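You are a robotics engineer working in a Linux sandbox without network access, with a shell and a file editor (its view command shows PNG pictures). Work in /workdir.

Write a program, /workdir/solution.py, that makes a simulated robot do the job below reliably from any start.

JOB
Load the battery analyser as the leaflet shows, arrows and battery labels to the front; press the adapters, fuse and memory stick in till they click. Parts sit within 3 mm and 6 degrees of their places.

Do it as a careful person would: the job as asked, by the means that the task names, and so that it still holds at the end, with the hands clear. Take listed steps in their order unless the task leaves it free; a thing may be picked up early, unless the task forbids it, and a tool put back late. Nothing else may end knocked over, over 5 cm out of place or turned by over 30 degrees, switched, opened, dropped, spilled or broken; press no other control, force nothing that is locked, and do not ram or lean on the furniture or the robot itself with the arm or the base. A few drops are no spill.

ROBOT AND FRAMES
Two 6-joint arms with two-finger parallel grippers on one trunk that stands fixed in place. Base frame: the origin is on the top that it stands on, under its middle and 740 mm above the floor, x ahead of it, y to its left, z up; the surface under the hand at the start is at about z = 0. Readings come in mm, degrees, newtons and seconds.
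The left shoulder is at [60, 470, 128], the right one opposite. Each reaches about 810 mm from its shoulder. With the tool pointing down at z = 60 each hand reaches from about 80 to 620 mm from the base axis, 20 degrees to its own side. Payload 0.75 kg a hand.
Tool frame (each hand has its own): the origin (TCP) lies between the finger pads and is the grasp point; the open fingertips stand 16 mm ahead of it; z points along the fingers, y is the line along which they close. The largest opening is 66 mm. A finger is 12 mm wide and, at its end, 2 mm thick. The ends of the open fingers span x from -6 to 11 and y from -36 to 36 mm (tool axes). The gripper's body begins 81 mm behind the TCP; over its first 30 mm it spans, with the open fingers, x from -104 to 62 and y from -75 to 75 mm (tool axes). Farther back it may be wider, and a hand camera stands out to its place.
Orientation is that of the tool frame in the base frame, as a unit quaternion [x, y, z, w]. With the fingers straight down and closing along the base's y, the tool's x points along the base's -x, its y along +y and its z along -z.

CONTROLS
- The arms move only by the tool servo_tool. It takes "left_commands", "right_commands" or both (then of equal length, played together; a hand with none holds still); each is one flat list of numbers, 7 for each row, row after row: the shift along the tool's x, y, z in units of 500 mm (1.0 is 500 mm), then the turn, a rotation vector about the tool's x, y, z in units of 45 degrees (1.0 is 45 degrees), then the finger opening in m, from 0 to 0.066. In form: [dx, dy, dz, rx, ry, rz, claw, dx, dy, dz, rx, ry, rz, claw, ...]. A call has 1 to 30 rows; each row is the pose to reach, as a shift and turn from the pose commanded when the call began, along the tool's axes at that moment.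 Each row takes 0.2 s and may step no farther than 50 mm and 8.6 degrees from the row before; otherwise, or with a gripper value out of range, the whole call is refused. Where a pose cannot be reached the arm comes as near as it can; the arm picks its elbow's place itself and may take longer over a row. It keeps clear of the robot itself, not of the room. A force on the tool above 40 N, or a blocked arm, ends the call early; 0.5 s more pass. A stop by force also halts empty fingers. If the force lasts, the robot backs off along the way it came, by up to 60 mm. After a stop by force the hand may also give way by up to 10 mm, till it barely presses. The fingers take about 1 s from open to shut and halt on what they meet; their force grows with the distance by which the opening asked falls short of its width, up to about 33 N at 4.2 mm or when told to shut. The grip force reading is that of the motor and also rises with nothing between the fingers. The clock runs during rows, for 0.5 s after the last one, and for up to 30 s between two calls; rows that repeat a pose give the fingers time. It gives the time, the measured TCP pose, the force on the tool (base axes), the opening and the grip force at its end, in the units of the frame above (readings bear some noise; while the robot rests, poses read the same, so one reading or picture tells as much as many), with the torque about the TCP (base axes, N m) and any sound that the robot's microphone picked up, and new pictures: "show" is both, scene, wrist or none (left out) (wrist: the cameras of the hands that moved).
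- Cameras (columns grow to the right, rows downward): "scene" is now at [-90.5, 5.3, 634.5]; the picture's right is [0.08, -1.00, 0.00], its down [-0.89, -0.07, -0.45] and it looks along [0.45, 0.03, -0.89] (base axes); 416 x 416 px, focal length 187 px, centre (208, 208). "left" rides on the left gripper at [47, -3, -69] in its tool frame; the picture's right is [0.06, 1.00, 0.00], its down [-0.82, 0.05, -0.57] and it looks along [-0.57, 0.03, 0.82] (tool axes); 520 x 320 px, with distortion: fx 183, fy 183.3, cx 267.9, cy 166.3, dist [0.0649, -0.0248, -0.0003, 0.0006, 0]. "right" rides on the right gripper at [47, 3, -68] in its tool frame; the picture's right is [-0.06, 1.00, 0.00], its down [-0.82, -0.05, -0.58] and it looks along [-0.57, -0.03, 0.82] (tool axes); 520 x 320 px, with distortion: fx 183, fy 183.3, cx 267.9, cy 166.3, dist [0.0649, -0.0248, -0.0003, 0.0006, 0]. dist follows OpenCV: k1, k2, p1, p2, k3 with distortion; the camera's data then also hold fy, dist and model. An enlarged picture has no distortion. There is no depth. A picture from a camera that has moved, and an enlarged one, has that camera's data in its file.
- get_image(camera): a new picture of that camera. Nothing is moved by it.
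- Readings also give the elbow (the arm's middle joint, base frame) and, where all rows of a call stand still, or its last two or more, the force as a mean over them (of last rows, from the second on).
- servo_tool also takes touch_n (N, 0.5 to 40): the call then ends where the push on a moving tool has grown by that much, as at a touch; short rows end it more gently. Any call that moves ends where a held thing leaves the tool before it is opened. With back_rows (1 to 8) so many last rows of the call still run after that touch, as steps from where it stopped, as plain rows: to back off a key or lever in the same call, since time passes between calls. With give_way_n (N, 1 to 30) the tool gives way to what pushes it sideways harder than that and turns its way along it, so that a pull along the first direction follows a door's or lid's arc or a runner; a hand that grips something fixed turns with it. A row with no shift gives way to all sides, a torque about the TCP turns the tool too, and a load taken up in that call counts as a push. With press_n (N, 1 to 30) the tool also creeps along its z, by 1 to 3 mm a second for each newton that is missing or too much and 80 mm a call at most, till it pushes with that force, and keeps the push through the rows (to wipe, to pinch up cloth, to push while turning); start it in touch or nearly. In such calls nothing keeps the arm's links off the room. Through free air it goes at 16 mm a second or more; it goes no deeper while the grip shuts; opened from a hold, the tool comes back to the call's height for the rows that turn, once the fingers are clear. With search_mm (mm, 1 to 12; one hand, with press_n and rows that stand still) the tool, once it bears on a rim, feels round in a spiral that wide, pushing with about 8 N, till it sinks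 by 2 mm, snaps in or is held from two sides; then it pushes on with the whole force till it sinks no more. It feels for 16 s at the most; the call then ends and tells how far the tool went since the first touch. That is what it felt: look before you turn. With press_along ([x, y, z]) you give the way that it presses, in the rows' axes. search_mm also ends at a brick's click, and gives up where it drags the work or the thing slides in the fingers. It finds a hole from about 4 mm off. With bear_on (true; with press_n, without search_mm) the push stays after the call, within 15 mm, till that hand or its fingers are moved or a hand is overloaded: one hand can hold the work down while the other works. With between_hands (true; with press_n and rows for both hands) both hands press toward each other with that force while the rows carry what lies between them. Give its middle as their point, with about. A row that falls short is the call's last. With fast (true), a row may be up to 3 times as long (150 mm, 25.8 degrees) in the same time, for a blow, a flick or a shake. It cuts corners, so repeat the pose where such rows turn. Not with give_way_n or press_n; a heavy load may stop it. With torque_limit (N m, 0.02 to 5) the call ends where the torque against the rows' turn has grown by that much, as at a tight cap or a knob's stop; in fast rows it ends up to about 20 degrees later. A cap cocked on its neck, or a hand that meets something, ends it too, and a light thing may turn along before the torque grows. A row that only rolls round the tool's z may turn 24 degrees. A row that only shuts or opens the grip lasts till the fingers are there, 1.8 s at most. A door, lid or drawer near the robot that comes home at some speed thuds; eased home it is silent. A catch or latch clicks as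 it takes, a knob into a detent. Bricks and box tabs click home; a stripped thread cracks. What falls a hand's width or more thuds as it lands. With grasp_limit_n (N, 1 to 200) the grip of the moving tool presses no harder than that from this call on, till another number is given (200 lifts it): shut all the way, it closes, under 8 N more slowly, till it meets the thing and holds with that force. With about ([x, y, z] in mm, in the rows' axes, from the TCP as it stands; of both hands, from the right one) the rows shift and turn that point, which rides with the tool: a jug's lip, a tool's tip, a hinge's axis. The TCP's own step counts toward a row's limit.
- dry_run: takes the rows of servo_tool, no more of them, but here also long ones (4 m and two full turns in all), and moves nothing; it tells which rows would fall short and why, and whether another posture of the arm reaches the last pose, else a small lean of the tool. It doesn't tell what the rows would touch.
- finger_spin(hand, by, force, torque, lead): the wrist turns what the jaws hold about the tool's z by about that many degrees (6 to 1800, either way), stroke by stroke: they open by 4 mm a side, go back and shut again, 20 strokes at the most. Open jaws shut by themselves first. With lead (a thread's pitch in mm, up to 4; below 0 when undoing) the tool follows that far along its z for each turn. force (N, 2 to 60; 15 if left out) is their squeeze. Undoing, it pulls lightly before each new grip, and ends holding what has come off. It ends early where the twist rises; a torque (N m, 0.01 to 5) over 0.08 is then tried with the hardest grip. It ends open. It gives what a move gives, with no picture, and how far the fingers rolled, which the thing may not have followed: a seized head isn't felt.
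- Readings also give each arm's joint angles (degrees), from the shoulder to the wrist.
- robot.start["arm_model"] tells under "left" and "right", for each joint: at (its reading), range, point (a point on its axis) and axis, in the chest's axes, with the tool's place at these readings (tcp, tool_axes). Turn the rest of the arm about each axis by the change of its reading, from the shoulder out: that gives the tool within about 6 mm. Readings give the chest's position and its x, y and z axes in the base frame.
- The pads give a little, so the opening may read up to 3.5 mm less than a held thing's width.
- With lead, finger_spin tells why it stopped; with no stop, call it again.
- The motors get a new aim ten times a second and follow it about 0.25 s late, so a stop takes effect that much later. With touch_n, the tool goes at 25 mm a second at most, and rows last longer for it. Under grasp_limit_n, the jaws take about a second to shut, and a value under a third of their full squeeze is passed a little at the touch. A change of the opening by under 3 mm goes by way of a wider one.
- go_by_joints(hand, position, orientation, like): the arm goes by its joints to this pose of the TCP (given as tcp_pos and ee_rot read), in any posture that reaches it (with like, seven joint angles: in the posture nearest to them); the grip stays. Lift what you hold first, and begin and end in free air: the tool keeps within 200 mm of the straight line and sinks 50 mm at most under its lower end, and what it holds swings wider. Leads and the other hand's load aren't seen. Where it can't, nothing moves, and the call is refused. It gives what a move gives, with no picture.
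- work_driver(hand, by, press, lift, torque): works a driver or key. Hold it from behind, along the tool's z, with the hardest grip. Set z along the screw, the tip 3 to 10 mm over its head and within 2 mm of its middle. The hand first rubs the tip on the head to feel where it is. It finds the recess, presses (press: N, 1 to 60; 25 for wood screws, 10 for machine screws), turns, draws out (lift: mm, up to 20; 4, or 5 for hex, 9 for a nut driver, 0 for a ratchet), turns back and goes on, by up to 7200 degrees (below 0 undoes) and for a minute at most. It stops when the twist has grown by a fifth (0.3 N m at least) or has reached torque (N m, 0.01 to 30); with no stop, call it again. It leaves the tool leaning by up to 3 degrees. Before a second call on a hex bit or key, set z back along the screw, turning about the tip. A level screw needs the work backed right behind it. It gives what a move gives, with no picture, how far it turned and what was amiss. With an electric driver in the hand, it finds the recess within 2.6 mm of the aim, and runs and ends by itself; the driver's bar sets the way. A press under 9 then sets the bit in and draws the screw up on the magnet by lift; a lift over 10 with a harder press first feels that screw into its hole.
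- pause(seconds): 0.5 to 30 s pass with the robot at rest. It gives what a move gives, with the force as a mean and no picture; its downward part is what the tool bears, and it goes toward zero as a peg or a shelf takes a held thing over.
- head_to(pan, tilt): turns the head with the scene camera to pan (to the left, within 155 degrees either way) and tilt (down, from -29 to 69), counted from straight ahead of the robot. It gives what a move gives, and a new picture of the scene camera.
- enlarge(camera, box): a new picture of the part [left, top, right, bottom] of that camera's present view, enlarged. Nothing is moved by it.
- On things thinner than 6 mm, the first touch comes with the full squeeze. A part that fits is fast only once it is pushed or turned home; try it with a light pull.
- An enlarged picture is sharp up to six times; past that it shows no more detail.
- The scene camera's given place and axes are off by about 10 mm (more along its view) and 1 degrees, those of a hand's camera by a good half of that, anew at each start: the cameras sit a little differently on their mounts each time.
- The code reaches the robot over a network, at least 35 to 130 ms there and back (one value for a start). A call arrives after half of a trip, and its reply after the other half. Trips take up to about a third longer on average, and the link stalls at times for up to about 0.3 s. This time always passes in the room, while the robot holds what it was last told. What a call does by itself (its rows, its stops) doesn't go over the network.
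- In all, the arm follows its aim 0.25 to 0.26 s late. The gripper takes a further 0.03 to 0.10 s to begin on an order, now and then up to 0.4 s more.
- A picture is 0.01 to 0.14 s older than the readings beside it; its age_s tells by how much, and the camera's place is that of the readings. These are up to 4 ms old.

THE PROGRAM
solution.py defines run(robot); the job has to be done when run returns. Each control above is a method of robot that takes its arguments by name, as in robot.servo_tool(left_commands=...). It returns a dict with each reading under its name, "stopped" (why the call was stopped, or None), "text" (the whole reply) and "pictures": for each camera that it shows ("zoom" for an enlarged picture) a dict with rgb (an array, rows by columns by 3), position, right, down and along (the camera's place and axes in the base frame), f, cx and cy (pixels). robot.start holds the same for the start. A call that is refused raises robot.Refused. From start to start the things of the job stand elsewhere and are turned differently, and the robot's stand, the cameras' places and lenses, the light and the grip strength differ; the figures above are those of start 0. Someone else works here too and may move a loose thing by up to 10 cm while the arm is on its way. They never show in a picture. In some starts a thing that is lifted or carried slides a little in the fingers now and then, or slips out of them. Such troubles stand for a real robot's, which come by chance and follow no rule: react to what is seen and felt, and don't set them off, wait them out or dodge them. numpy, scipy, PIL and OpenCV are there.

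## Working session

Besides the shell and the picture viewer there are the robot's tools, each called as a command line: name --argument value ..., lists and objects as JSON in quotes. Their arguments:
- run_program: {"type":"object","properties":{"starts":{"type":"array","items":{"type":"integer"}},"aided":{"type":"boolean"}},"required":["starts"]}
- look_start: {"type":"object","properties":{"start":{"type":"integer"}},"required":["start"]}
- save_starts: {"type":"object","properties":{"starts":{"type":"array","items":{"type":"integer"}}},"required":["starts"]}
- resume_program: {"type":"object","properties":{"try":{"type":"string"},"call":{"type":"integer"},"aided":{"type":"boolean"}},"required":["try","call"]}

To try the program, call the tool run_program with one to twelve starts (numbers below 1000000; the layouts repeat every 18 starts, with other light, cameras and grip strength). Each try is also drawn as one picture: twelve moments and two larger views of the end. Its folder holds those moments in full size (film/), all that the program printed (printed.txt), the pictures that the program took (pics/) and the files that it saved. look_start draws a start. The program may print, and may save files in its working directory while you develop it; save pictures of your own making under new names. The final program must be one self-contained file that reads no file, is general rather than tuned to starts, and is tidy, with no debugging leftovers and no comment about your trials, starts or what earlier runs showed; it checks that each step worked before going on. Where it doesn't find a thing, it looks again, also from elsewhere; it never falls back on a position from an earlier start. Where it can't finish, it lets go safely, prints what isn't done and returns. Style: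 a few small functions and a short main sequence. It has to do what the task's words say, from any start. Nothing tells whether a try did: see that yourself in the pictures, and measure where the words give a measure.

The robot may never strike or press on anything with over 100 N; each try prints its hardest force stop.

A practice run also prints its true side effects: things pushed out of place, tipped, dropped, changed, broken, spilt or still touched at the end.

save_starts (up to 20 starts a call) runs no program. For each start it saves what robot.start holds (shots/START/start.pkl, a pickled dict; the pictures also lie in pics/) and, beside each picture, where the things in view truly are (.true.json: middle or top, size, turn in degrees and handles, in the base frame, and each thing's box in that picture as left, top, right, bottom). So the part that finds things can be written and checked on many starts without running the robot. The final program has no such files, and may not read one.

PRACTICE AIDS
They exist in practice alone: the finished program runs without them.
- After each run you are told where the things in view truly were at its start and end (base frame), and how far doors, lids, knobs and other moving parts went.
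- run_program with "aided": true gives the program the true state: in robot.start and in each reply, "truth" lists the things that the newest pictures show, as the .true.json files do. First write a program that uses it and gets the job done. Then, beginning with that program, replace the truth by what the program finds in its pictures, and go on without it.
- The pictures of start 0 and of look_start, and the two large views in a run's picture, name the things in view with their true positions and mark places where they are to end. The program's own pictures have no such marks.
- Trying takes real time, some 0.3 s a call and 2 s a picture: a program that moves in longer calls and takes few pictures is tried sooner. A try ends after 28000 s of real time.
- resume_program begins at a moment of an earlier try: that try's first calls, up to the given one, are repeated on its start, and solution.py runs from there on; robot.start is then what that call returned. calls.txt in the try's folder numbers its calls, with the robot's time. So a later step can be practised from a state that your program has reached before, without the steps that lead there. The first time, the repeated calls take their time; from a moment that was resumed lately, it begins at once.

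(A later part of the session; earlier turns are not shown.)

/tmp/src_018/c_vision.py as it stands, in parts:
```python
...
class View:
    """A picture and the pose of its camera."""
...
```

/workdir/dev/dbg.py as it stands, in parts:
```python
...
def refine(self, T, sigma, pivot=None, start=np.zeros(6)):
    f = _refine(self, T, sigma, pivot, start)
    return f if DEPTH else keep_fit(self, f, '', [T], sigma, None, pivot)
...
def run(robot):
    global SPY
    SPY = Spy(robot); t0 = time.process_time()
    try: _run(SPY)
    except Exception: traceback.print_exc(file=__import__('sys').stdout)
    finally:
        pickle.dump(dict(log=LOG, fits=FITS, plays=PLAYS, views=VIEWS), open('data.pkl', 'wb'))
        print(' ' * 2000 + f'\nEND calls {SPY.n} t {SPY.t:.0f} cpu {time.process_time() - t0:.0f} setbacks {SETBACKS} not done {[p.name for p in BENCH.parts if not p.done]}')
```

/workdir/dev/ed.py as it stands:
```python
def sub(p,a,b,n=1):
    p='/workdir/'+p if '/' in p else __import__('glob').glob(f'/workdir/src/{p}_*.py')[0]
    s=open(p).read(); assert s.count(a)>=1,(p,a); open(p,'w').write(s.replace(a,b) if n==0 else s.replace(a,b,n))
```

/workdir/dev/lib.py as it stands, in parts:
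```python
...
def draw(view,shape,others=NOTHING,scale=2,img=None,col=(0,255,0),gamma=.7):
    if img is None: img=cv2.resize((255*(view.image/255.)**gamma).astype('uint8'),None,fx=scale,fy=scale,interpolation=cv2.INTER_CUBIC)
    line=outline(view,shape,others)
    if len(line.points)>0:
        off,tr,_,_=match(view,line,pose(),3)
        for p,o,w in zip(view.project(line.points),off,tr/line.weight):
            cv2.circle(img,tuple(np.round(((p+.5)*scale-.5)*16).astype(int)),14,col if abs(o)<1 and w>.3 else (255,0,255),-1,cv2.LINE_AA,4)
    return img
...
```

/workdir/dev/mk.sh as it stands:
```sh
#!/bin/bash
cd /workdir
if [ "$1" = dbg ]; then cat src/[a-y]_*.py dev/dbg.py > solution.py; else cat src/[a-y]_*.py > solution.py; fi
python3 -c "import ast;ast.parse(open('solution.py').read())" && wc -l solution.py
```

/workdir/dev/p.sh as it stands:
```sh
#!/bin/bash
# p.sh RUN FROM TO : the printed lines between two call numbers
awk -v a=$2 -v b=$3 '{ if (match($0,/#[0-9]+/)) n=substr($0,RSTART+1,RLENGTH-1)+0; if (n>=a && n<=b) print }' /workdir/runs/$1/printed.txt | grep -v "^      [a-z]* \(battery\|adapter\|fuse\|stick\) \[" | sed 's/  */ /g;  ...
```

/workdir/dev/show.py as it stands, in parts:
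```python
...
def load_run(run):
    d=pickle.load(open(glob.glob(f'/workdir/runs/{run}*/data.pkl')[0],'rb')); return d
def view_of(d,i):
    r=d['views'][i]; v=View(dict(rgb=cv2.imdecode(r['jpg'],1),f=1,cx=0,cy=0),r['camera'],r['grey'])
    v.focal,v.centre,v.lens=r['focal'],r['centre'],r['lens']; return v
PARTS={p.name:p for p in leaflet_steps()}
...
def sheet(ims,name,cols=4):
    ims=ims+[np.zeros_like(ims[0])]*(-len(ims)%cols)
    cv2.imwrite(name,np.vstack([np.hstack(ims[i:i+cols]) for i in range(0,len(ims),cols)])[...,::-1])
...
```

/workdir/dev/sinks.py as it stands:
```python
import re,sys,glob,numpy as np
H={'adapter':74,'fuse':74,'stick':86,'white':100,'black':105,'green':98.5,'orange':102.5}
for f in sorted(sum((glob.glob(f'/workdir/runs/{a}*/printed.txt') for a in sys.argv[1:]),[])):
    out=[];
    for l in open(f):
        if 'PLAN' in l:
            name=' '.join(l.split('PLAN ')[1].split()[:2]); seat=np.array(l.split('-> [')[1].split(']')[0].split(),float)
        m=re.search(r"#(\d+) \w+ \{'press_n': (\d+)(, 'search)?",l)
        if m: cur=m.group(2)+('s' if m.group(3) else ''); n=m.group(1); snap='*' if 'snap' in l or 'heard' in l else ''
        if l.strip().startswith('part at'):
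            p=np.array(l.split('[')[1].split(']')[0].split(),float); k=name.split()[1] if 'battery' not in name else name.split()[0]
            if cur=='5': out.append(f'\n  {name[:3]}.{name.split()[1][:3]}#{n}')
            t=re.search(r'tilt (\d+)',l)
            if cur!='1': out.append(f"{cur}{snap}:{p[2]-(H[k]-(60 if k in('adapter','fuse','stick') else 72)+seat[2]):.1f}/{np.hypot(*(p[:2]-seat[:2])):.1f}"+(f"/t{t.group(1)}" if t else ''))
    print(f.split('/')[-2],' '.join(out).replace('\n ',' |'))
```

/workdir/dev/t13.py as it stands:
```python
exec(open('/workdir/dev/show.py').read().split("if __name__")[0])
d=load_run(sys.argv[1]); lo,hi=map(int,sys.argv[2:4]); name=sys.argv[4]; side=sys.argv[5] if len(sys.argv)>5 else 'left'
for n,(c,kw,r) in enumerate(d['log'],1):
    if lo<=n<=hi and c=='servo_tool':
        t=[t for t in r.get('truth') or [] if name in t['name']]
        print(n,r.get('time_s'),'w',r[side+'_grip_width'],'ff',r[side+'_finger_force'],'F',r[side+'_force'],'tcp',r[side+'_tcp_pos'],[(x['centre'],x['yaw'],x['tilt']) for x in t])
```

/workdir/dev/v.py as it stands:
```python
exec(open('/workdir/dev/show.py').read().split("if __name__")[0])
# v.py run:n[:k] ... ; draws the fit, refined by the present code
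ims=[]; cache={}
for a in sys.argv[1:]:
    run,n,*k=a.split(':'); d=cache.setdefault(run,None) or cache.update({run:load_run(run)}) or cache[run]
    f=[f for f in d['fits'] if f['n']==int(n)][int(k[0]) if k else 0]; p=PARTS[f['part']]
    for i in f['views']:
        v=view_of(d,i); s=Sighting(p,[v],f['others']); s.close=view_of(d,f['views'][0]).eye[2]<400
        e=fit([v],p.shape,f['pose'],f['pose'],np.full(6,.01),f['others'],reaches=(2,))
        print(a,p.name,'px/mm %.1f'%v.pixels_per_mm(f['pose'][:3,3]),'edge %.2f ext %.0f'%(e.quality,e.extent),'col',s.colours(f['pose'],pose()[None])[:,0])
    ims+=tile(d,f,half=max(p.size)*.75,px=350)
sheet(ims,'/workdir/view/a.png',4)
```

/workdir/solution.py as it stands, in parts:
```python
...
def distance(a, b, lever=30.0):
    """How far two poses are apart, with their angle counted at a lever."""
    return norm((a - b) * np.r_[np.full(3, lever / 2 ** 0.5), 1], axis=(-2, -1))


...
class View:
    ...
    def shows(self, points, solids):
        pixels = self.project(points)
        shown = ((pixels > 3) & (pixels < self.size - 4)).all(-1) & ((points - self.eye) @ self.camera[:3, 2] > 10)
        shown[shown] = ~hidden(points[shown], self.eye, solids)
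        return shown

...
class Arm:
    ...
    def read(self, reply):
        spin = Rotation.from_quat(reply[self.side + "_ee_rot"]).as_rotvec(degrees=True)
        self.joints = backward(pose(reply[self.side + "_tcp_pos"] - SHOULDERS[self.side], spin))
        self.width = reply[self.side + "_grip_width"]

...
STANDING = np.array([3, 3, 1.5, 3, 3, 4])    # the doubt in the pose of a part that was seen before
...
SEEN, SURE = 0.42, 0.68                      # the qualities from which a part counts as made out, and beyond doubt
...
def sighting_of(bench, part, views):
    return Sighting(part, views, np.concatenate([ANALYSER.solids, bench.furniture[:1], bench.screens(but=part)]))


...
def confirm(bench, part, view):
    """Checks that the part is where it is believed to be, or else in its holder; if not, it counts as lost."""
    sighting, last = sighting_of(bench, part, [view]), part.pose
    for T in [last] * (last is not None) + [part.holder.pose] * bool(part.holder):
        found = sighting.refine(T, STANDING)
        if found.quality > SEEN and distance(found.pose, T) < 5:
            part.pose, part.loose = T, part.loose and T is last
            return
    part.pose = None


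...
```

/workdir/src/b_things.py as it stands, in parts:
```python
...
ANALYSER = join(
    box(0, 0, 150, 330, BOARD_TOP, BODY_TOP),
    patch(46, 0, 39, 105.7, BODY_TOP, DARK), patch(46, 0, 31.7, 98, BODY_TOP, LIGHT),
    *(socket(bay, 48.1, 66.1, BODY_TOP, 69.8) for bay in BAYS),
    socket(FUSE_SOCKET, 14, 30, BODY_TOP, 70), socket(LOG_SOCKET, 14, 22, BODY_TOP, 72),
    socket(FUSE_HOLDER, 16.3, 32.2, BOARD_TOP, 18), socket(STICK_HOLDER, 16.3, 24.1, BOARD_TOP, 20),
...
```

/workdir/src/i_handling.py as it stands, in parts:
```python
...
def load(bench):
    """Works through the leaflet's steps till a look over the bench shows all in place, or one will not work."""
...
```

run_program --starts '[4,15,14,17,1,13]' --aided true

```text
start 4: the program ran to its end; ended at 59 s after 41 calls; force stops 0; side effects: none; picture: runs/020_start4/film.png
truly, at the start (base frame, mm): white battery middle [217.0, -234.0, 36.0], turned -90.0 degrees; black battery middle [142.0, -319.0, 41.0], turned -90.0 degrees; green battery middle [217.0, -319.0, 35.0], turned -90.0 degrees; orange battery middle [142.0, -234.0, 39.0], turned -90.0 degrees; blue adapter middle [351.0, 323.0, 20.0], turned -66.0 degrees; red adapter middle [207.0, 387.0, 19.0], turned -8.0 degrees; yellow adapter middle [151.0, 264.0, 22.0], turned -46.0 degrees; grey adapter middle [88.0, 162.0, 20.0], turned 65.0 degrees; memory stick middle [292.0, -234.0, 34.0], turned -90.0 degrees; blade fuse middle [80.0, -256.0, 5.0], turned 79.0 degrees; analyser leaflet middle [469.0, -33.0, 133.0], turned -88.0 degrees; battery analyser middle [217.0, 1.0, 40.0], turned -90.0 degrees; analyser board middle [217.0, 1.0, 12.0], turned -90.0 degrees
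truly, at the end (base frame, mm): white battery middle [217.0, -234.0, 36.0], turned -90.0 degrees; black battery middle [142.0, -319.0, 41.0], turned -90.0 degrees; green battery middle [217.0, -319.0, 35.0], turned -90.0 degrees; orange battery middle [142.0, -234.0, 39.0], turned -90.0 degrees; blue adapter middle [351.0, 323.0, 20.0], turned -66.0 degrees; red adapter middle [207.0, 387.0, 19.0], turned -8.0 degrees; yellow adapter middle [151.0, 264.0, 22.0], turned -46.0 degrees; grey adapter middle [88.0, 162.0, 20.0], turned 65.0 degrees; memory stick middle [292.0, -234.0, 34.0], turned -90.0 degrees; blade fuse middle [80.0, -256.0, 5.0], turned 79.0 degrees
 part, view)
    ~~~~~~~^^^^^^^^^^^^^^^^^^^
  File "solution.py", line 974, in confirm
    for T in [last] * (last is not None) + [part.holder.pose] * bool(part.holder):
                                            ^^^^^^^^^^^^^^^^
AttributeError: 'NoneType' object has no attribute 'pose'
                                                                                                                                                                                                                                                                                                                                                                                                                                                                                                                                                                                                                                                                                                                                                                                                                                                                                                                                                                                                                                                                                                                                                                                                                                                                                                                                                                                                                                                                                        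                                                                                                                                                                                                                                                                                                                                                                                                                                                                                                                                                                                        
END calls 41 t 59 cpu 7 setbacks [] not done ['blue adapter', 'red adapter', 'yellow adapter', 'grey adapter', 'white battery', 'black battery', 'green battery', 'orange battery', 'blade fuse', 'memory stick']

start 15: the program ran to its end; ended at 59 s after 41 calls; force stops 0; side effects: none; picture: runs/020_start15/film.png
truly, at the start (base frame, mm): white battery middle [217.0, -234.0, 36.0], turned -90.0 degrees; black battery middle [142.0, -319.0, 41.0], turned -90.0 degrees; green battery middle [217.0, -319.0, 35.0], turned -90.0 degrees; orange battery middle [142.0, -234.0, 39.0], turned -90.0 degrees; blue adapter middle [113.0, 321.0, 22.0], turned 5.0 degrees; red adapter middle [221.0, 424.0, 14.0], turned 126.0 degrees; yellow adapter middle [358.0, 320.0, 18.0], turned -78.0 degrees; grey adapter middle [81.0, 173.0, 19.0], turned 171.0 degrees; memory stick middle [292.0, -234.0, 34.0], turned -90.0 degrees; blade fuse middle [331.0, -315.0, 22.0], turned -64.0 degrees; analyser leaflet middle [476.0, 22.0, 133.0], turned -92.0 degrees; battery analyser middle [217.0, 1.0, 40.0], turned -90.0 degrees; analyser board middle [217.0, 1.0, 12.0], turned -90.0 degrees
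truly, at the end (base frame, mm): white battery middle [217.0, -234.0, 36.0], turned -90.0 degrees; black battery middle [142.0, -319.0, 41.0], turned -90.0 degrees; green battery middle [217.0, -319.0, 35.0], turned -90.0 degrees; orange battery middle [142.0, -234.0, 39.0], turned -90.0 degrees; blue adapter middle [113.0, 321.0, 22.0], turned 5.0 degrees; red adapter middle [221.0, 424.0, 14.0], turned 126.0 degrees; yellow adapter middle [358.0, 320.0, 18.0], turned -78.0 degrees; grey adapter middle [81.0, 173.0, 19.0], turned 171.0 degrees; memory stick middle [292.0, -234.0, 34.0], turned -90.0 degrees; blade fuse middle [331.0, -315.0, 22.0], turned -64.0 degrees
 part, view)
    ~~~~~~~^^^^^^^^^^^^^^^^^^^
  File "solution.py", line 974, in confirm
    for T in [last] * (last is not None) + [part.holder.pose] * bool(part.holder):
                                            ^^^^^^^^^^^^^^^^
AttributeError: 'NoneType' object has no attribute 'pose'
                                                                                                                                                                                                                                                                                                                                                                                                                                                                                                                                                                                                                                                                                                                                                                                                                                                                                                                                                                                                                                                                                                                                                                                                                                                                                                                                                                                                                                                                                     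                                                                                                                                                                                                                                                                                                                                                                                                                                                                                                                                                                                           
END calls 41 t 58 cpu 7 setbacks [] not done ['blue adapter', 'red adapter', 'yellow adapter', 'grey adapter', 'white battery', 'black battery', 'green battery', 'orange battery', 'blade fuse', 'memory stick']

start 14: the program ran to its end; ended at 58 s after 40 calls; force stops 0; side effects: none; picture: runs/020_start14/film.png
truly, at the start (base frame, mm): white battery middle [367.0, -184.0, 36.0], turned -90.0 degrees; black battery middle [292.0, -269.0, 41.0], turned -90.0 degrees; green battery middle [367.0, -269.0, 35.0], turned -90.0 degrees; orange battery middle [292.0, -184.0, 39.0], turned -90.0 degrees; blue adapter middle [276.0, 448.0, 18.0], turned 17.0 degrees; red adapter middle [430.0, 385.0, 22.0], turned -37.0 degrees; yellow adapter middle [93.0, 115.0, 14.0], turned -116.0 degrees; grey adapter middle [465.0, 266.0, 22.0], turned 100.0 degrees; memory stick middle [442.0, -184.0, 34.0], turned -90.0 degrees; blade fuse middle [508.0, -228.0, 5.0], turned -108.0 degrees; battery analyser middle [367.0, 51.0, 40.0], turned -90.0 degrees; analyser board middle [367.0, 51.0, 12.0], turned -90.0 degrees; analyser leaflet middle [610.0, 45.0, 133.0], turned -90.0 degrees
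truly, at the end (base frame, mm): white battery middle [367.0, -184.0, 36.0], turned -90.0 degrees; black battery middle [292.0, -269.0, 41.0], turned -90.0 degrees; green battery middle [367.0, -269.0, 35.0], turned -90.0 degrees; orange battery middle [292.0, -184.0, 39.0], turned -90.0 degrees; blue adapter middle [276.0, 448.0, 18.0], turned 17.0 degrees; red adapter middle [430.0, 385.0, 22.0], turned -37.0 degrees; yellow adapter middle [93.0, 115.0, 14.0], turned -116.0 degrees; grey adapter middle [465.0, 266.0, 22.0], turned 100.0 degrees; memory stick middle [442.0, -184.0, 34.0], turned -90.0 degrees; blade fuse middle [508.0, -228.0, 5.0], turned -108.0 degrees; battery analyser middle [367.0, 51.0, 40.0], turned -90.0 degrees
 part, view)
    ~~~~~~~^^^^^^^^^^^^^^^^^^^
  File "solution.py", line 974, in confirm
    for T in [last] * (last is not None) + [part.holder.pose] * bool(part.holder):
                                            ^^^^^^^^^^^^^^^^
AttributeError: 'NoneType' object has no attribute 'pose'
                                                                                                                                                                                                                                                                                                                                                                                                                                                                                                                                                                                                                                                                                                                                                                                                                                                                                                                                                                                                                                                                                                                                                                                                                                                                                                                                                                                                                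                                                                                                                                                                                                                                                                                                                                                                                                                                                                                                                                                                                                                                                                
END calls 40 t 57 cpu 7 setbacks [] not done ['blue adapter', 'red adapter', 'yellow adapter', 'grey adapter', 'white battery', 'black battery', 'green battery', 'orange battery', 'blade fuse', 'memory stick']

start 17: the program ran to its end; ended at 60 s after 41 calls; force stops 0; side effects: none; picture: runs/020_start17/film.png
truly, at the start (base frame, mm): white battery middle [217.0, -234.0, 36.0], turned -90.0 degrees; black battery middle [142.0, -319.0, 41.0], turned -90.0 degrees; green battery middle [217.0, -319.0, 35.0], turned -90.0 degrees; orange battery middle [142.0, -234.0, 39.0], turned -90.0 degrees; blue adapter middle [290.0, 211.0, 22.0], turned 103.0 degrees; red adapter middle [194.0, 293.0, 22.0], turned 71.0 degrees; yellow adapter middle [70.0, 153.0, 18.0], turned 155.0 degrees; grey adapter middle [325.0, 381.0, 20.0], turned -148.0 degrees; memory stick middle [292.0, -234.0, 34.0], turned -90.0 degrees; blade fuse middle [370.0, -306.0, 15.0], turned -174.0 degrees; battery analyser middle [217.0, 1.0, 40.0], turned -90.0 degrees; analyser leaflet middle [464.0, -27.0, 133.0], turned -94.0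 degrees; analyser board middle [217.0, 1.0, 12.0], turned -90.0 degrees
truly, at the end (base frame, mm): white battery middle [217.0, -234.0, 36.0], turned -90.0 degrees; black battery middle [142.0, -319.0, 41.0], turned -90.0 degrees; green battery middle [217.0, -319.0, 35.0], turned -90.0 degrees; orange battery middle [142.0, -234.0, 39.0], turned -90.0 degrees; blue adapter middle [290.0, 211.0, 22.0], turned 103.0 degrees; red adapter middle [194.0, 293.0, 22.0], turned 71.0 degrees; yellow adapter middle [70.0, 153.0, 18.0], turned 155.0 degrees; grey adapter middle [325.0, 381.0, 20.0], turned -148.0 degrees; memory stick middle [292.0, -234.0, 34.0], turned -90.0 degrees; blade fuse middle [370.0, -306.0, 15.0], turned -174.0 degrees
 part, view)
    ~~~~~~~^^^^^^^^^^^^^^^^^^^
  File "solution.py", line 974, in confirm
    for T in [last] * (last is not None) + [part.holder.pose] * bool(part.holder):
                                            ^^^^^^^^^^^^^^^^
AttributeError: 'NoneType' object has no attribute 'pose'
                                                                                                                                                                                                                                                                                                                                                                                                                                                                                                                                                                                                                                                                                                                                                                                                                                                                                                                                                                                                                                                                                                                                                                                                                                                                                                                                                                                                         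                                                                                                                                                                                                                                                                                                                                                                                                                                                                                                                                                                                                                                                                       
END calls 41 t 59 cpu 7 setbacks [] not done ['blue adapter', 'red adapter', 'yellow adapter', 'grey adapter', 'white battery', 'black battery', 'green battery', 'orange battery', 'blade fuse', 'memory stick']

start 1: the program ran to its end; ended at 61 s after 40 calls; force stops 0; side effects: none; picture: runs/020_start1/film.png
truly, at the start (base frame, mm): white battery middle [267.0, -184.0, 36.0], turned -90.0 degrees; black battery middle [192.0, -269.0, 41.0], turned -90.0 degrees; green battery middle [267.0, -269.0, 35.0], turned -90.0 degrees; orange battery middle [192.0, -184.0, 39.0], turned -90.0 degrees; blue adapter middle [288.0, 361.0, 22.0], turned 33.0 degrees; red adapter middle [18.0, 270.0, 14.0], turned -68.0 degrees; yellow adapter middle [240.0, 476.0, 14.0], turned 154.0 degrees; grey adapter middle [392.0, 393.0, 21.0], turned 34.0 degrees; memory stick middle [342.0, -184.0, 34.0], turned -90.0 degrees; blade fuse middle [423.0, -340.0, 14.0], turned -161.0 degrees; battery analyser middle [267.0, 51.0, 40.0], turned -90.0 degrees; analyser leaflet middle [522.0, 32.0, 133.0], turned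 -92.0 degrees; analyser board middle [267.0, 51.0, 12.0], turned -90.0 degrees
truly, at the end (base frame, mm): white battery middle [267.0, -184.0, 36.0], turned -90.0 degrees; black battery middle [192.0, -269.0, 41.0], turned -90.0 degrees; green battery middle [267.0, -269.0, 35.0], turned -90.0 degrees; orange battery middle [192.0, -184.0, 39.0], turned -90.0 degrees; blue adapter middle [288.0, 361.0, 22.0], turned 33.0 degrees; red adapter middle [18.0, 270.0, 14.0], turned -68.0 degrees; yellow adapter middle [240.0, 476.0, 14.0], turned 154.0 degrees; grey adapter middle [392.0, 393.0, 21.0], turned 34.0 degrees; memory stick middle [342.0, -184.0, 34.0], turned -90.0 degrees; blade fuse middle [423.0, -340.0, 14.0], turned -161.0 degrees; battery analyser middle [267.0, 51.0, 40.0], turned -90.0 degrees
 part, view)
    ~~~~~~~^^^^^^^^^^^^^^^^^^^
  File "solution.py", line 974, in confirm
    for T in [last] * (last is not None) + [part.holder.pose] * bool(part.holder):
                                            ^^^^^^^^^^^^^^^^
AttributeError: 'NoneType' object has no attribute 'pose'
                                                                                                                                                                                                                                                                                                                                                                                                                                                                                                                                                                                                                                                                                                                                                                                                                                                                                                                                                                                                                                                                                                                                                                                                                                                                                                                                 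                                                                                                                                                                                                                                                                                                                                                                                                                                                                                                                                                                                                                                                                                                                                               
END calls 40 t 60 cpu 7 setbacks [] not done ['blue adapter', 'red adapter', 'yellow adapter', 'grey adapter', 'white battery', 'black battery', 'green battery', 'orange battery', 'blade fuse', 'memory stick']

start 13: the program ran to its end; ended at 59 s after 40 calls; force stops 0; side effects: none; picture: runs/020_start13/film.png
truly, at the start (base frame, mm): white battery middle [367.0, -184.0, 36.0], turned -90.0 degrees; black battery middle [292.0, -269.0, 41.0], turned -90.0 degrees; green battery middle [367.0, -269.0, 35.0], turned -90.0 degrees; orange battery middle [292.0, -184.0, 39.0], turned -90.0 degrees; blue adapter middle [239.0, 210.0, 20.0], turned 2.0 degrees; red adapter middle [228.0, 359.0, 19.0], turned -64.0 degrees; yellow adapter middle [362.0, 276.0, 22.0], turned -66.0 degrees; grey adapter middle [454.0, 313.0, 22.0], turned -152.0 degrees; memory stick middle [442.0, -184.0, 34.0], turned -90.0 degrees; blade fuse middle [484.0, -16.0, 22.0], turned -54.0 degrees; battery analyser middle [367.0, 51.0, 40.0], turned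 -90.0 degrees; analyser board middle [367.0, 51.0, 12.0], turned -90.0 degrees; analyser leaflet middle [613.0, 76.0, 133.0], turned -91.0 degrees
truly, at the end (base frame, mm): white battery middle [367.0, -184.0, 36.0], turned -90.0 degrees; black battery middle [292.0, -269.0, 41.0], turned -90.0 degrees; green battery middle [367.0, -269.0, 35.0], turned -90.0 degrees; orange battery middle [292.0, -184.0, 39.0], turned -90.0 degrees; blue adapter middle [239.0, 210.0, 20.0], turned 2.0 degrees; red adapter middle [228.0, 359.0, 19.0], turned -64.0 degrees; yellow adapter middle [362.0, 276.0, 22.0], turned -66.0 degrees; grey adapter middle [454.0, 313.0, 22.0], turned -152.0 degrees; memory stick middle [442.0, -184.0, 34.0], turned -90.0 degrees; blade fuse middle [484.0, -16.0, 22.0], turned -54.0 degrees; battery analyser middle [367.0, 51.0, 40.0], turned -90.0 degrees
 part, view)
    ~~~~~~~^^^^^^^^^^^^^^^^^^^
  File "solution.py", line 974, in confirm
    for T in [last] * (last is not None) + [part.holder.pose] * bool(part.holder):
                                            ^^^^^^^^^^^^^^^^
AttributeError: 'NoneType' object has no attribute 'pose'
                                                                                                                                                                                                                                                                                                                                                                                                                                                                                                                                                                                                                                                                                                                                                                                                                                                                                                                                                                                                                                                                                                                                                                                                                                                             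                                                                                                                                                                                                                                                                                                                                                                                                                                                                                                                                                                                                                                                                                                                                                                                                                   
END calls 40 t 58 cpu 7 setbacks [] not done ['blue adapter', 'red adapter', 'yellow adapter', 'grey adapter', 'white battery', 'black battery', 'green battery', 'orange battery', 'blade fuse', 'memory stick']
```

```bash
cd /workdir; python3 - <<'E'
exec(open('/workdir/dev/ed.py').read())
sub('g','''    sighting, last = sighting_of(bench, part, [view]), part.pose
    for T in [last] * (last is not None) + [part.holder.pose] * bool(part.holder):
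        found = sighting.refine(T, STANDING)
        if found.quality > SEEN and distance(found.pose, T) < 5:
            part.pose, part.loose = T, part.loose and T is last
            return
    part.pose = None
''','''    def shows(T):
        found = sighting_of(bench, part, [view]).refine(T, STANDING)
        return found.quality > SEEN and distance(found.pose, T) < 5

    if part.pose is None or not shows(part.pose):
        part.pose, part.loose = part.holder.pose if part.holder and shows(part.holder.pose) else None, False
''')
sub('dev/dbg.py',"print(' ' * 2000 + f'\\nEND","print(' ' * 2500 + f'\\nEND")
E
dev/mk.sh dbg; python3 -m pyflakes solution.py 2>&1 | head
```

```text
1484 solution.py
python3.13: No module named pyflakes
```

run_program --starts '[4]' --aided true

```text
start 4: the program ran to its end; ended at 826 s after 636 calls; force stops 0; side effects: none; picture: runs/021_start4/film.png
truly, at the start (base frame, mm): white battery middle [217.0, -234.0, 36.0], turned -90.0 degrees; black battery middle [142.0, -319.0, 41.0], turned -90.0 degrees; green battery middle [217.0, -319.0, 35.0], turned -90.0 degrees; orange battery middle [142.0, -234.0, 39.0], turned -90.0 degrees; blue adapter middle [351.0, 323.0, 20.0], turned -66.0 degrees; red adapter middle [207.0, 387.0, 19.0], turned -8.0 degrees; yellow adapter middle [151.0, 264.0, 22.0], turned -46.0 degrees; grey adapter middle [88.0, 162.0, 20.0], turned 65.0 degrees; memory stick middle [292.0, -234.0, 34.0], turned -90.0 degrees; blade fuse middle [80.0, -256.0, 5.0], turned 79.0 degrees; analyser leaflet middle [469.0, -33.0, 133.0], turned -88.0 degrees; battery analyser middle [217.0, 1.0, 40.0], turned -90.0 degrees; analyser board middle [217.0, 1.0, 12.0], turned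 -90.0 degrees
truly, at the end (base frame, mm): white battery middle [195.0, 114.0, 100.0], turned -90.0 degrees; black battery middle [195.0, 38.0, 105.0], turned -90.0 degrees; green battery middle [195.0, -37.0, 99.0], turned -90.0 degrees; orange battery middle [194.0, -112.0, 103.0], turned -90.0 degrees; blue adapter middle [195.0, 113.0, 74.0], turned -90.0 degrees; red adapter middle [195.0, 38.0, 74.0], turned -90.0 degrees; yellow adapter middle [195.0, -37.0, 74.0], turned -90.0 degrees; grey adapter middle [195.0, -112.0, 75.0], turned -90.0 degrees; memory stick middle [265.0, -134.0, 86.0], turned -90.0 degrees; blade fuse middle [265.0, -84.0, 74.0], turned 91.0 degrees
                                                                                                                                                                                                                                                                                                                                                                                                                                                                                                                                                                                                                                                                                                                                                                                                                                                                                                                                                                                                                                                                                                                                                                                                                                                                                                                                                                                                                                                                                                                                                                                                                                                                                                                                                                       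                                                                                                                                                                                                                                                                                                                                                                                                                                                                                                                                                                                                                                                                                                                                              
END calls 636 t 825 cpu 207 setbacks ['#193 it does not go home'] not done []
```

```bash
cd /workdir; python3 dev/sinks.py 021; dev/p.sh 021_start4 176 215 170; echo ...; dev/p.sh 021_start4 305 390 170;  echo ...; dev/p.sh 021_start4 480 600 170 | grep -v "right {\|part at\|settle"
```

```text
021_start4  | blu.ada#72 5:6.2/0.8/t2 20*:-1.9/0.9/t0  | red.ada#113 5:5.4/0.1/t0 20*:-1.7/0.9/t0  | yel.ada#152 5:6.6/0.7/t0 20*:0.2/0.6/t0  | gre.ada#189 5:6.0/1.4/t5 20:3.1/2.4/t10 20s:1.8/1.7/t10 27:-3.1/3.6/t10  | gre.ada#263 5:5.7/0.3/t1 20*:-2.1/1.5/t0  | whi.bat#308 5:-3.3/2.5/t0  | bla.bat#368 5:0.4/0.3/t1  | gre.bat#425 5:-1.6/0.9/t1  | ora.bat#471 5:8.6/0.4/t1 9s:-1.2/2.9/t3  | bla.fus#544 5:1.1/0.4/t1  | bla.fus#585 5:5.1/0.3/t0 20*:-3.2/1.4/t1  | mem.sti#619 5:4.2/0.2/t1 20*:-2.8/4.5/t4
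 #181 in_hand a0.74 .76/192 b.76/192 .66/105 .67/105 .58/192 [-21.7 -111. 100.6 0.3 -0.5 -0.3] true [-21. -114. 100. 0.] tilt 1 w 38.9
 settle x3 [0.5 -0.2 0.8]
 #188 in_hand a0.71 .77/205 b.77/205 [-21.7 -113.1 88.7 -0.2 -0.1 -0.1] true [-21. -116. 89. 0.] tilt 0 w 38.9
 #189 left {'press_n': 5} F [2.0, -9.0, 10.6] w 38.9 []
 part at [-21.8 -113.9 80. -0.5 0. 0. ] true [-22. -117. 81. 1.] tilt 5
 #190 left {'press_n': 20} F [0.7, -1.0, 22.7] w 38.9 []
 part at [-22. -114.9 77.1 -2.1 -0.3 0.1] true [-22. -118. 79. 1.] tilt 10
 #191 left {'press_n': 20, 'search_mm': 3} F [3.6, -13.7, 16.3] w 38.9 ['the left tool went since the first touch: [-0.2, 0.5, -1.2]']
 part at [-22.1 -114.2 75.8 -1.8 -0.3 0.1] true [-22. -116. 78. 1.] tilt 10
 #192 left {'press_n': 27} F [0.6, -3.8, 25.7] w 39.6 []
 part at [-21.6 -116.1 70.9 -4. -0.6 0.3] true [-22. -117. 78. 1.] tilt 10
 #193 left {'press_n': 1} F [-3.8, 11.6, 7.5] w 39.6 []
 part at [-22. -114.5 70.4 -2. -0. -0.1] true [-22. -115. 78. 0.] tilt 9
grey adapter: it does not go home
#194 t=313 PLAN grey adapter left w 40.6 z [0.01, -0.28, -0.96] -> [-22. -112.5 60. 0. 0. 0. ] z [-0.0, -0.27, -0.96] q [-75. 44. 49. -3. 75. 17.]
 #200 in_hand a0.56 .27/199 b.81/201 .63/113 .73/113 .55/201 [-20.9 -108.5 106.2 -7.8 -0.3 -0.1] true [-20. -111. 107. 0.] tilt 7 w 39.6
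#215 t=316 PLAN grey adapter left w 40.6 z [0.0, -0.27, -0.96] -> [-180. 177. 0. 0. 0. 0.] z [-0.0, -0.14, -0.99] q [-93. 0. 133. 2. 43. -3.]
END calls 636 t 825 cpu 207 setbacks ['#193 it does not go home'] not done []
...
 #307 in_hand a0.77 .73/95 b.74/95 [-21. 112.7 120.2 -0.3 0.8 -0. ] true [-22. 113. 123. 0.] tilt 1 w 4.5
 #308 right {'press_n': 5} F [2.6, 4.0, 10.6] w 4.5 []
 part at [-20.8 114.7 96.7 0.4 0.8 -0. ] true [-22. 114. 100. 0.] tilt 0
 #309 right {'press_n': 1} F [-0.3, -1.2, 3.9] w 4.5 []
 part at [-20.8 114.6 96.8 0.3 0.9 0. ] true [-22. 113. 100. 0.] tilt 0
 #313 in_hand a0.80 .74/59 b.75/59 [-21.4 113.1 97.6 -0.8 1.2 0.3] true [-22. 113. 100. 0.] tilt 0 w 4.5
 #317 look_at a0.81 .87/32 [-21.4 112.4 99.9 0. 1.5 0.1] true [-22. 113. 100. 0.] tilt 0
#340 t=459 PLAN black battery right w 50.0 z [-0.09, 0.0, -1.0] -> [-22. 37.5 72. 0. 0. 0. ] z [-0.09, 0.0, -1.0] q [74. 39. 49. 3. 94. 74.]
 #344 look_at a0.94 .82/104 [-74.9 -319.9 40.8 0. -0.5 0. ] true [-75. -319. 41. 0.] tilt 0
 #348 look_at a0.95 .83/114 [-74.9 -319.8 40.3 -0.3 -0.6 0. ] true [-75. -319. 41. 0.] tilt 0
#352 t=483 PLAN black battery right w 50.4 z [-0.08, -0.0, -1.0] -> [-22. 37.5 72. 0. 0. 0. ] z [-0.09, 0.0, -1.0] q [73. 39. 48. 4. 95. 73.]
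 #359 in_hand a0.88 .80/284 b.83/285 [-21. 39.1 136.9 -0. -0.7 -0.1] true [-20. 39. 136. 0.] tilt 0 w 49.4
 settle x4 [0.4 -0.1 0.4]
 #367 in_hand a0.81 .77/280 b.78/280 [-21.5 37. 124.4 0.2 0.2 0.1] true [-21. 37. 125. 0.] tilt 0 w 49.4
 #368 right {'press_n': 5} F [2.1, 10.3, 7.3] w 49.4 []
 part at [-22. 37.2 105.4 1.3 0.1 -0.2] true [-21. 37. 105. 0.] tilt 1
 #369 right {'press_n': 1} F [1.1, 9.0, 6.8] w 49.4 []
 part at [-22. 37.4 105.6 1.4 0.1 -0.1] true [-21. 37. 105. 0.] tilt 1
 #373 in_hand a0.82 .75/194 b.79/169 [-21.5 37. 104.9 1.2 0.1 -0. ] true [-21. 37. 105. 0.] tilt 1 w 49.4
 #378 look_at a0.84 .73/104 [-22. 37.2 105.2 0. -0.1 0. ] true [-21. 37. 105. 0.] tilt 0
...
 #482 look_at a0.78 .93/54 [-23.5 -112.9 102. 0.4 -2.4 -0.4] true [-23. -113. 103. 0.] tilt 2
#511 t=640 PLAN blade fuse right w 28.8 z [0.49, -0.09, -0.87] -> [75. -320. 8. 0. 0. 180.] z [0.87, -0.0, -0.5] q [73. 4. 160. -99. 58. 162.]
 #514 look_at a0.94 .84/58 b.85/58 .17/64 .17/64 .85/58 .83/58 [-136.2 -256.4 1.9 -8.6 -89.8 -8.6] true [-137. -257. 5. 169.] tilt 90
 #518 look_at a0.94 .81/59 .79/57 [-136.3 -256.5 2.1 -8.3 -89.7 -8.4] true [-137. -257. 5. 169.] tilt 90
#528 t=676 PLAN blade fuse right w 29.1 z [0.49, -0.1, -0.86] -> [75. -320. 8. 0. 0. 180.] z [0.87, -0.0, -0.5] q [73. 4. 160. -99. 57. 162.]
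 #536 in_hand a0.89 .81/71 b.86/72 .17/83 .17/83 .81/71 [72.9 -318.8 53.5 -2.1 0.9 179.3] true [73. -319. 53. 0.] tilt 0 w 28.1
 #543 in_hand a0.61 .81/71 b.88/72 [74.6 -320.3 36.1 -0.3 -0.4 179.9] true [75. -320. 36. 1.] tilt 2 w 28.1
 #549 in_hand a0.32 .61/30 b.61/30 [74.7 -319.8 23. 2. -0.1 -179.3] true [76. -321. 22. 1.] tilt 1 w 28.1
 #553 look_at a0.85 1.02/40 [75.9 -320.2 21.9 -0.7 -0.2 -179.9] true [75. -321. 22. 1.] tilt 0
#553 t=710 PLAN blade fuse right w 9.0 z [-0.01, -0.18, -0.98] -> [48. -85. 60. 0. 0. 0.] z [-0.0, 0.17, -0.98] q [60. 14. 100. 5. 59. 147.]
 #557 look_at a0.80 .95/37 [75.1 -320.5 21.8 -0.6 -0.1 -179.1] true [75. -321. 22. 1.] tilt 0
 #561 look_at a0.76 .89/39 [75.2 -320.8 21.8 -0.6 0.8 -179.2] true [75. -321. 22. 1.] tilt 0
#569 t=737 PLAN blade fuse right w 9.1 z [-0.01, -0.17, -0.99] -> [48. -85. 60. 0. 0. 0.] z [-0.0, 0.17, -0.98] q [60. 13. 101. 4. 58. 148.]
 #577 in_hand a0.86 .31/55 b.83/56 [47.9 -85.1 98.3 2.7 0.5 -0.7] true [48. -86. 99. 180.] tilt 3 w 8.1
 #584 in_hand a0.83 .77/55 b.78/55 [48.1 -84.7 89.2 0.4 -0.5 0.2] true [48. -85. 90. -179.] tilt 0 w 8.1
 #591 look_at a0.85 .99/40 [47.7 -84.7 73.7 -0.1 -0.3 0.9] true [48. -85. 74. -179.] tilt 1
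#591 t=769 PLAN memory stick right w 9.0 z [0.0, 0.17, -0.98] -> [48. -135. 60. 0. 0. 0.] z [0.0, 0.17, -0.98] q [56. 5. 106. 5. 61. -36.]
 #595 look_at a0.82 .84/39 [75.1 -234.8 34.1 -0.3 0.5 -0.2] true [75. -235. 34. 0.] tilt 0
 #599 look_at a0.78 .89/45 [75.3 -234.9 34. -0.6 0.4 -0.5] true [75. -235. 34. 0.] tilt 0
```

```bash
cd /workdir; cat > dev/w.py <<'E'
exec(open('/workdir/dev/show.py').read().split("if __name__")[0])
# w.py run:n ... the whole wrist view (get_image just before fit n) with the analyser drawn
ims=[]
for a in sys.argv[1:]:
    run,n=a.split(':'); d=load_run(run); f=[f for f in d['fits'] if f['n']==int(n)][0]
    cam=view_of(d,f['views'][0]).camera
    k=max(i for i,(c,kw,r) in enumerate(d['log'][:int(n)],1) if c=='get_image' and kw['camera']!='scene'); side=d['log'][k-1][1]['camera']
    png=glob.glob(f'/workdir/runs/{run}*/pics/{k:03d}_{side}.png') or glob.glob(f'/workdir/runs/{run}*/pics/*{k}_{side}.png'); print(k,png)
    pic=json.load(open(png[0][:-3]+'json')); pic['rgb']=cv2.imread(png[0])[...,::-1]
    v=View(pic,cam); p=PARTS[f['part']]
    ims.append(draw(v,ANALYSER,np.concatenate([f['others'][len(ANALYSER.solids):],p.shape.solids@inv(f['pose'])]),scale=2))
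sheet(ims,'/workdir/view/a.png',1)
E
ls runs/021_start4/pics | sed -n '1,6p;200,204p'; python3 dev/v.py 021_start4:188; cp view/a.png view/b.png; python3 dev/w.py 021_start4:188
```

```text
000_left.json
000_left.png
000_right.json
000_right.png
000_scene.json
000_scene.png
258_zoom.png
265_right.json
265_right.png
266_zoom.json
266_zoom.png
021_start4:188 grey adapter px/mm 3.5 edge 0.88 ext 182 col [0.86 0.36]
021_start4:188 grey adapter px/mm 1.4 edge 0.15 ext 23 col [0.72 0.24]
185 []Traceback (most recent call last):
  File "/workdir/dev/w.py", line 9, in <module>
    pic=json.load(open(png[0][:-3]+'json')); pic['rgb']=cv2.imread(png[0])[...,::-1]
                       ~~~^^^
IndexError: list index out of range
```

View /workdir/view/b.png

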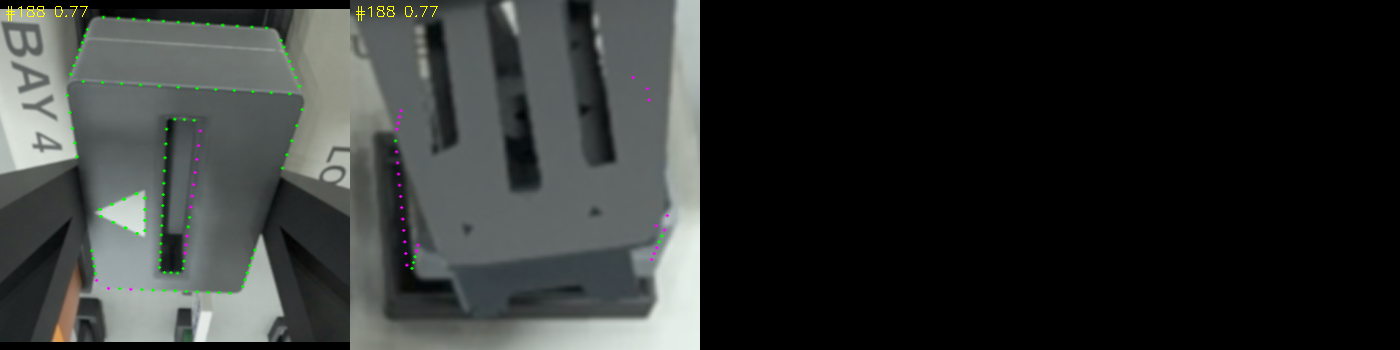

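```bash
cd /workdir; ls runs/021_start4/pics | grep png | tr '\n' ' ' | cut -c1-900; dev/p.sh 021_start4 160 182 170; python3 dev/t13.py 021_start4 175 190 "grey ad" left
```

```text
000_left.png 000_right.png 000_scene.png 002_left.png 003_zoom.png 006_right.png 007_zoom.png 008_scene.png 009_zoom.png 010_zoom.png 011_zoom.png 013_left.png 016_left.png 020_left.png 022_left.png 027_right.png 030_right.png 034_right.png 036_right.png 040_scene.png 041_zoom.png 042_zoom.png 043_zoom.png 044_zoom.png 045_zoom.png 046_zoom.png 047_zoom.png 048_zoom.png 051_left.png 052_zoom.png 054_left.png 055_zoom.png 059_left.png 060_zoom.png 070_left.png 071_zoom.png 072_scene.png 073_zoom.png 080_left.png 081_zoom.png 082_scene.png 083_zoom.png 090_left.png 091_zoom.png 096_left.png 097_zoom.png 101_left.png 102_zoom.png 105_left.png 106_zoom.png 116_left.png 117_zoom.png 118_scene.png 119_zoom.png 126_left.png 127_zoom.png 128_scene.png 129_zoom.png 136_left.png 137_zoom.png 142_left.png 143_zoom.png 147_left.png 148_zoom.png 161_left.png 162_zoom.png 163_scene.png 164_zoom.png 16
#162 t=238 PLAN grey adapter left w 40.0 z [0.25, 0.26, -0.93] -> [-22. -112.5 60. 0. 0. 0. ] z [-0.0, -0.26, -0.97] q [-75. 44. 49. -2. 75. 17.]
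 #166 look_at a0.90 .83/194 b.83/194 .76/108 .76/108 .64/193 [-131.1 160.9 21.5 -17.1 -4.3 154. ] true [-130. 161. 20. 155.] tilt 13
 #170 look_at a0.83 .80/199 [-130.9 160.8 21. -17.2 -3.8 154.2] true [-130. 161. 20. 155.] tilt 13
#174 t=261 PLAN grey adapter left w 39.9 z [0.32, 0.24, -0.92] -> [-22. -112.5 60. 0. 0. 0. ] z [-0.0, -0.26, -0.97] q [-75. 44. 50. -2. 75. 17.]
 #181 in_hand a0.74 .76/192 b.76/192 .66/105 .67/105 .58/192 [-21.7 -111. 100.6 0.3 -0.5 -0.3] true [-21. -114. 100. 0.] tilt 1 w 38.9
 settle x3 [0.5 -0.2 0.8]
175 269.0 w 38.9 ff 21.7 F [-2.3, 11.3, -10.6] tcp [128.8, 43.5, 338.6] [([119.0, 28.0, 329.0], -20.0, 25)]
176 274.1 w 38.9 ff 22.3 F [-2.6, 12.1, -1.0] tcp [204.9, -103.6, 115.9] [([199.0, -114.0, 104.0], -90.0, 0)]
177 275.6 w 38.9 ff 22.0 F [-2.4, 5.7, 1.3] tcp [201.9, -102.2, 112.6] [([196.0, -113.0, 101.0], -90.0, 1)]
182 279.1 w 38.9 ff 22.1 F [0.7, -4.2, 5.1] tcp [202.3, -103.9, 100.7] [([196.0, -115.0, 89.0], -90.0, 1)]
183 280.6 w 38.9 ff 21.6 F [-0.3, -5.2, 4.6] tcp [202.1, -102.1, 99.9] [([196.0, -113.0, 88.0], -89.0, 0)]
184 282.2 w 38.9 ff 21.6 F [0.7, -3.6, 4.8] tcp [202.0, -103.8, 100.7] [([195.0, -115.0, 89.0], -90.0, 0)]
189 286.9 w 38.9 ff 22.4 F [2.0, -9.0, 10.6] tcp [201.9, -104.6, 91.9] [([195.0, -116.0, 81.0], -89.0, 5)]
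190 289.5 w 38.9 ff 21.6 F [0.7, -1.0, 22.7] tcp [201.5, -105.3, 88.7] [([195.0, -117.0, 79.0], -89.0, 10)]
```

```bash
cd /workdir; cat > dev/w.py <<'E'
exec(open('/workdir/dev/show.py').read().split("if __name__")[0])
# w.py run:n ... the whole wrist view (get_image just before fit n) with the analyser drawn
def whole(run,d,n):
    f=[f for f in d['fits'] if f['n']==int(n)][0]
    cam=view_of(d,f['views'][0]).camera
    calls=[(i,kw['camera']) for i,(c,kw,r) in enumerate(d['log'],1) if c=='get_image' and kw['camera']!='scene']
    k=max(j for j,(i,s) in enumerate(calls) if i<=int(n))
    png=sorted([p for p in glob.glob(f'/workdir/runs/{run}*/pics/*.png') if p.endswith(('left.png','right.png')) and '/000_' not in p],key=lambda p:int(os.path.basename(p).split('_')[0]))[k]
    pic=json.load(open(png[:-3]+'json')); pic['rgb']=cv2.imread(png)[...,::-1]
    p=PARTS[f['part']]
    return View(pic,cam),np.concatenate([f['others'][len(ANALYSER.solids):],p.shape.solids@inv(f['pose'])]),f
if __name__=='__main__':
  ims=[]
  for a in sys.argv[1:]:
    run,n=a.split(':'); v,o,f=whole(run,load_run(run),n)
    ims.append(draw(v,ANALYSER,o,scale=2.5))
  sheet(ims,'/workdir/view/a.png',1)
E
python3 dev/w.py 021_start4:188
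```

```text
(no output)
```

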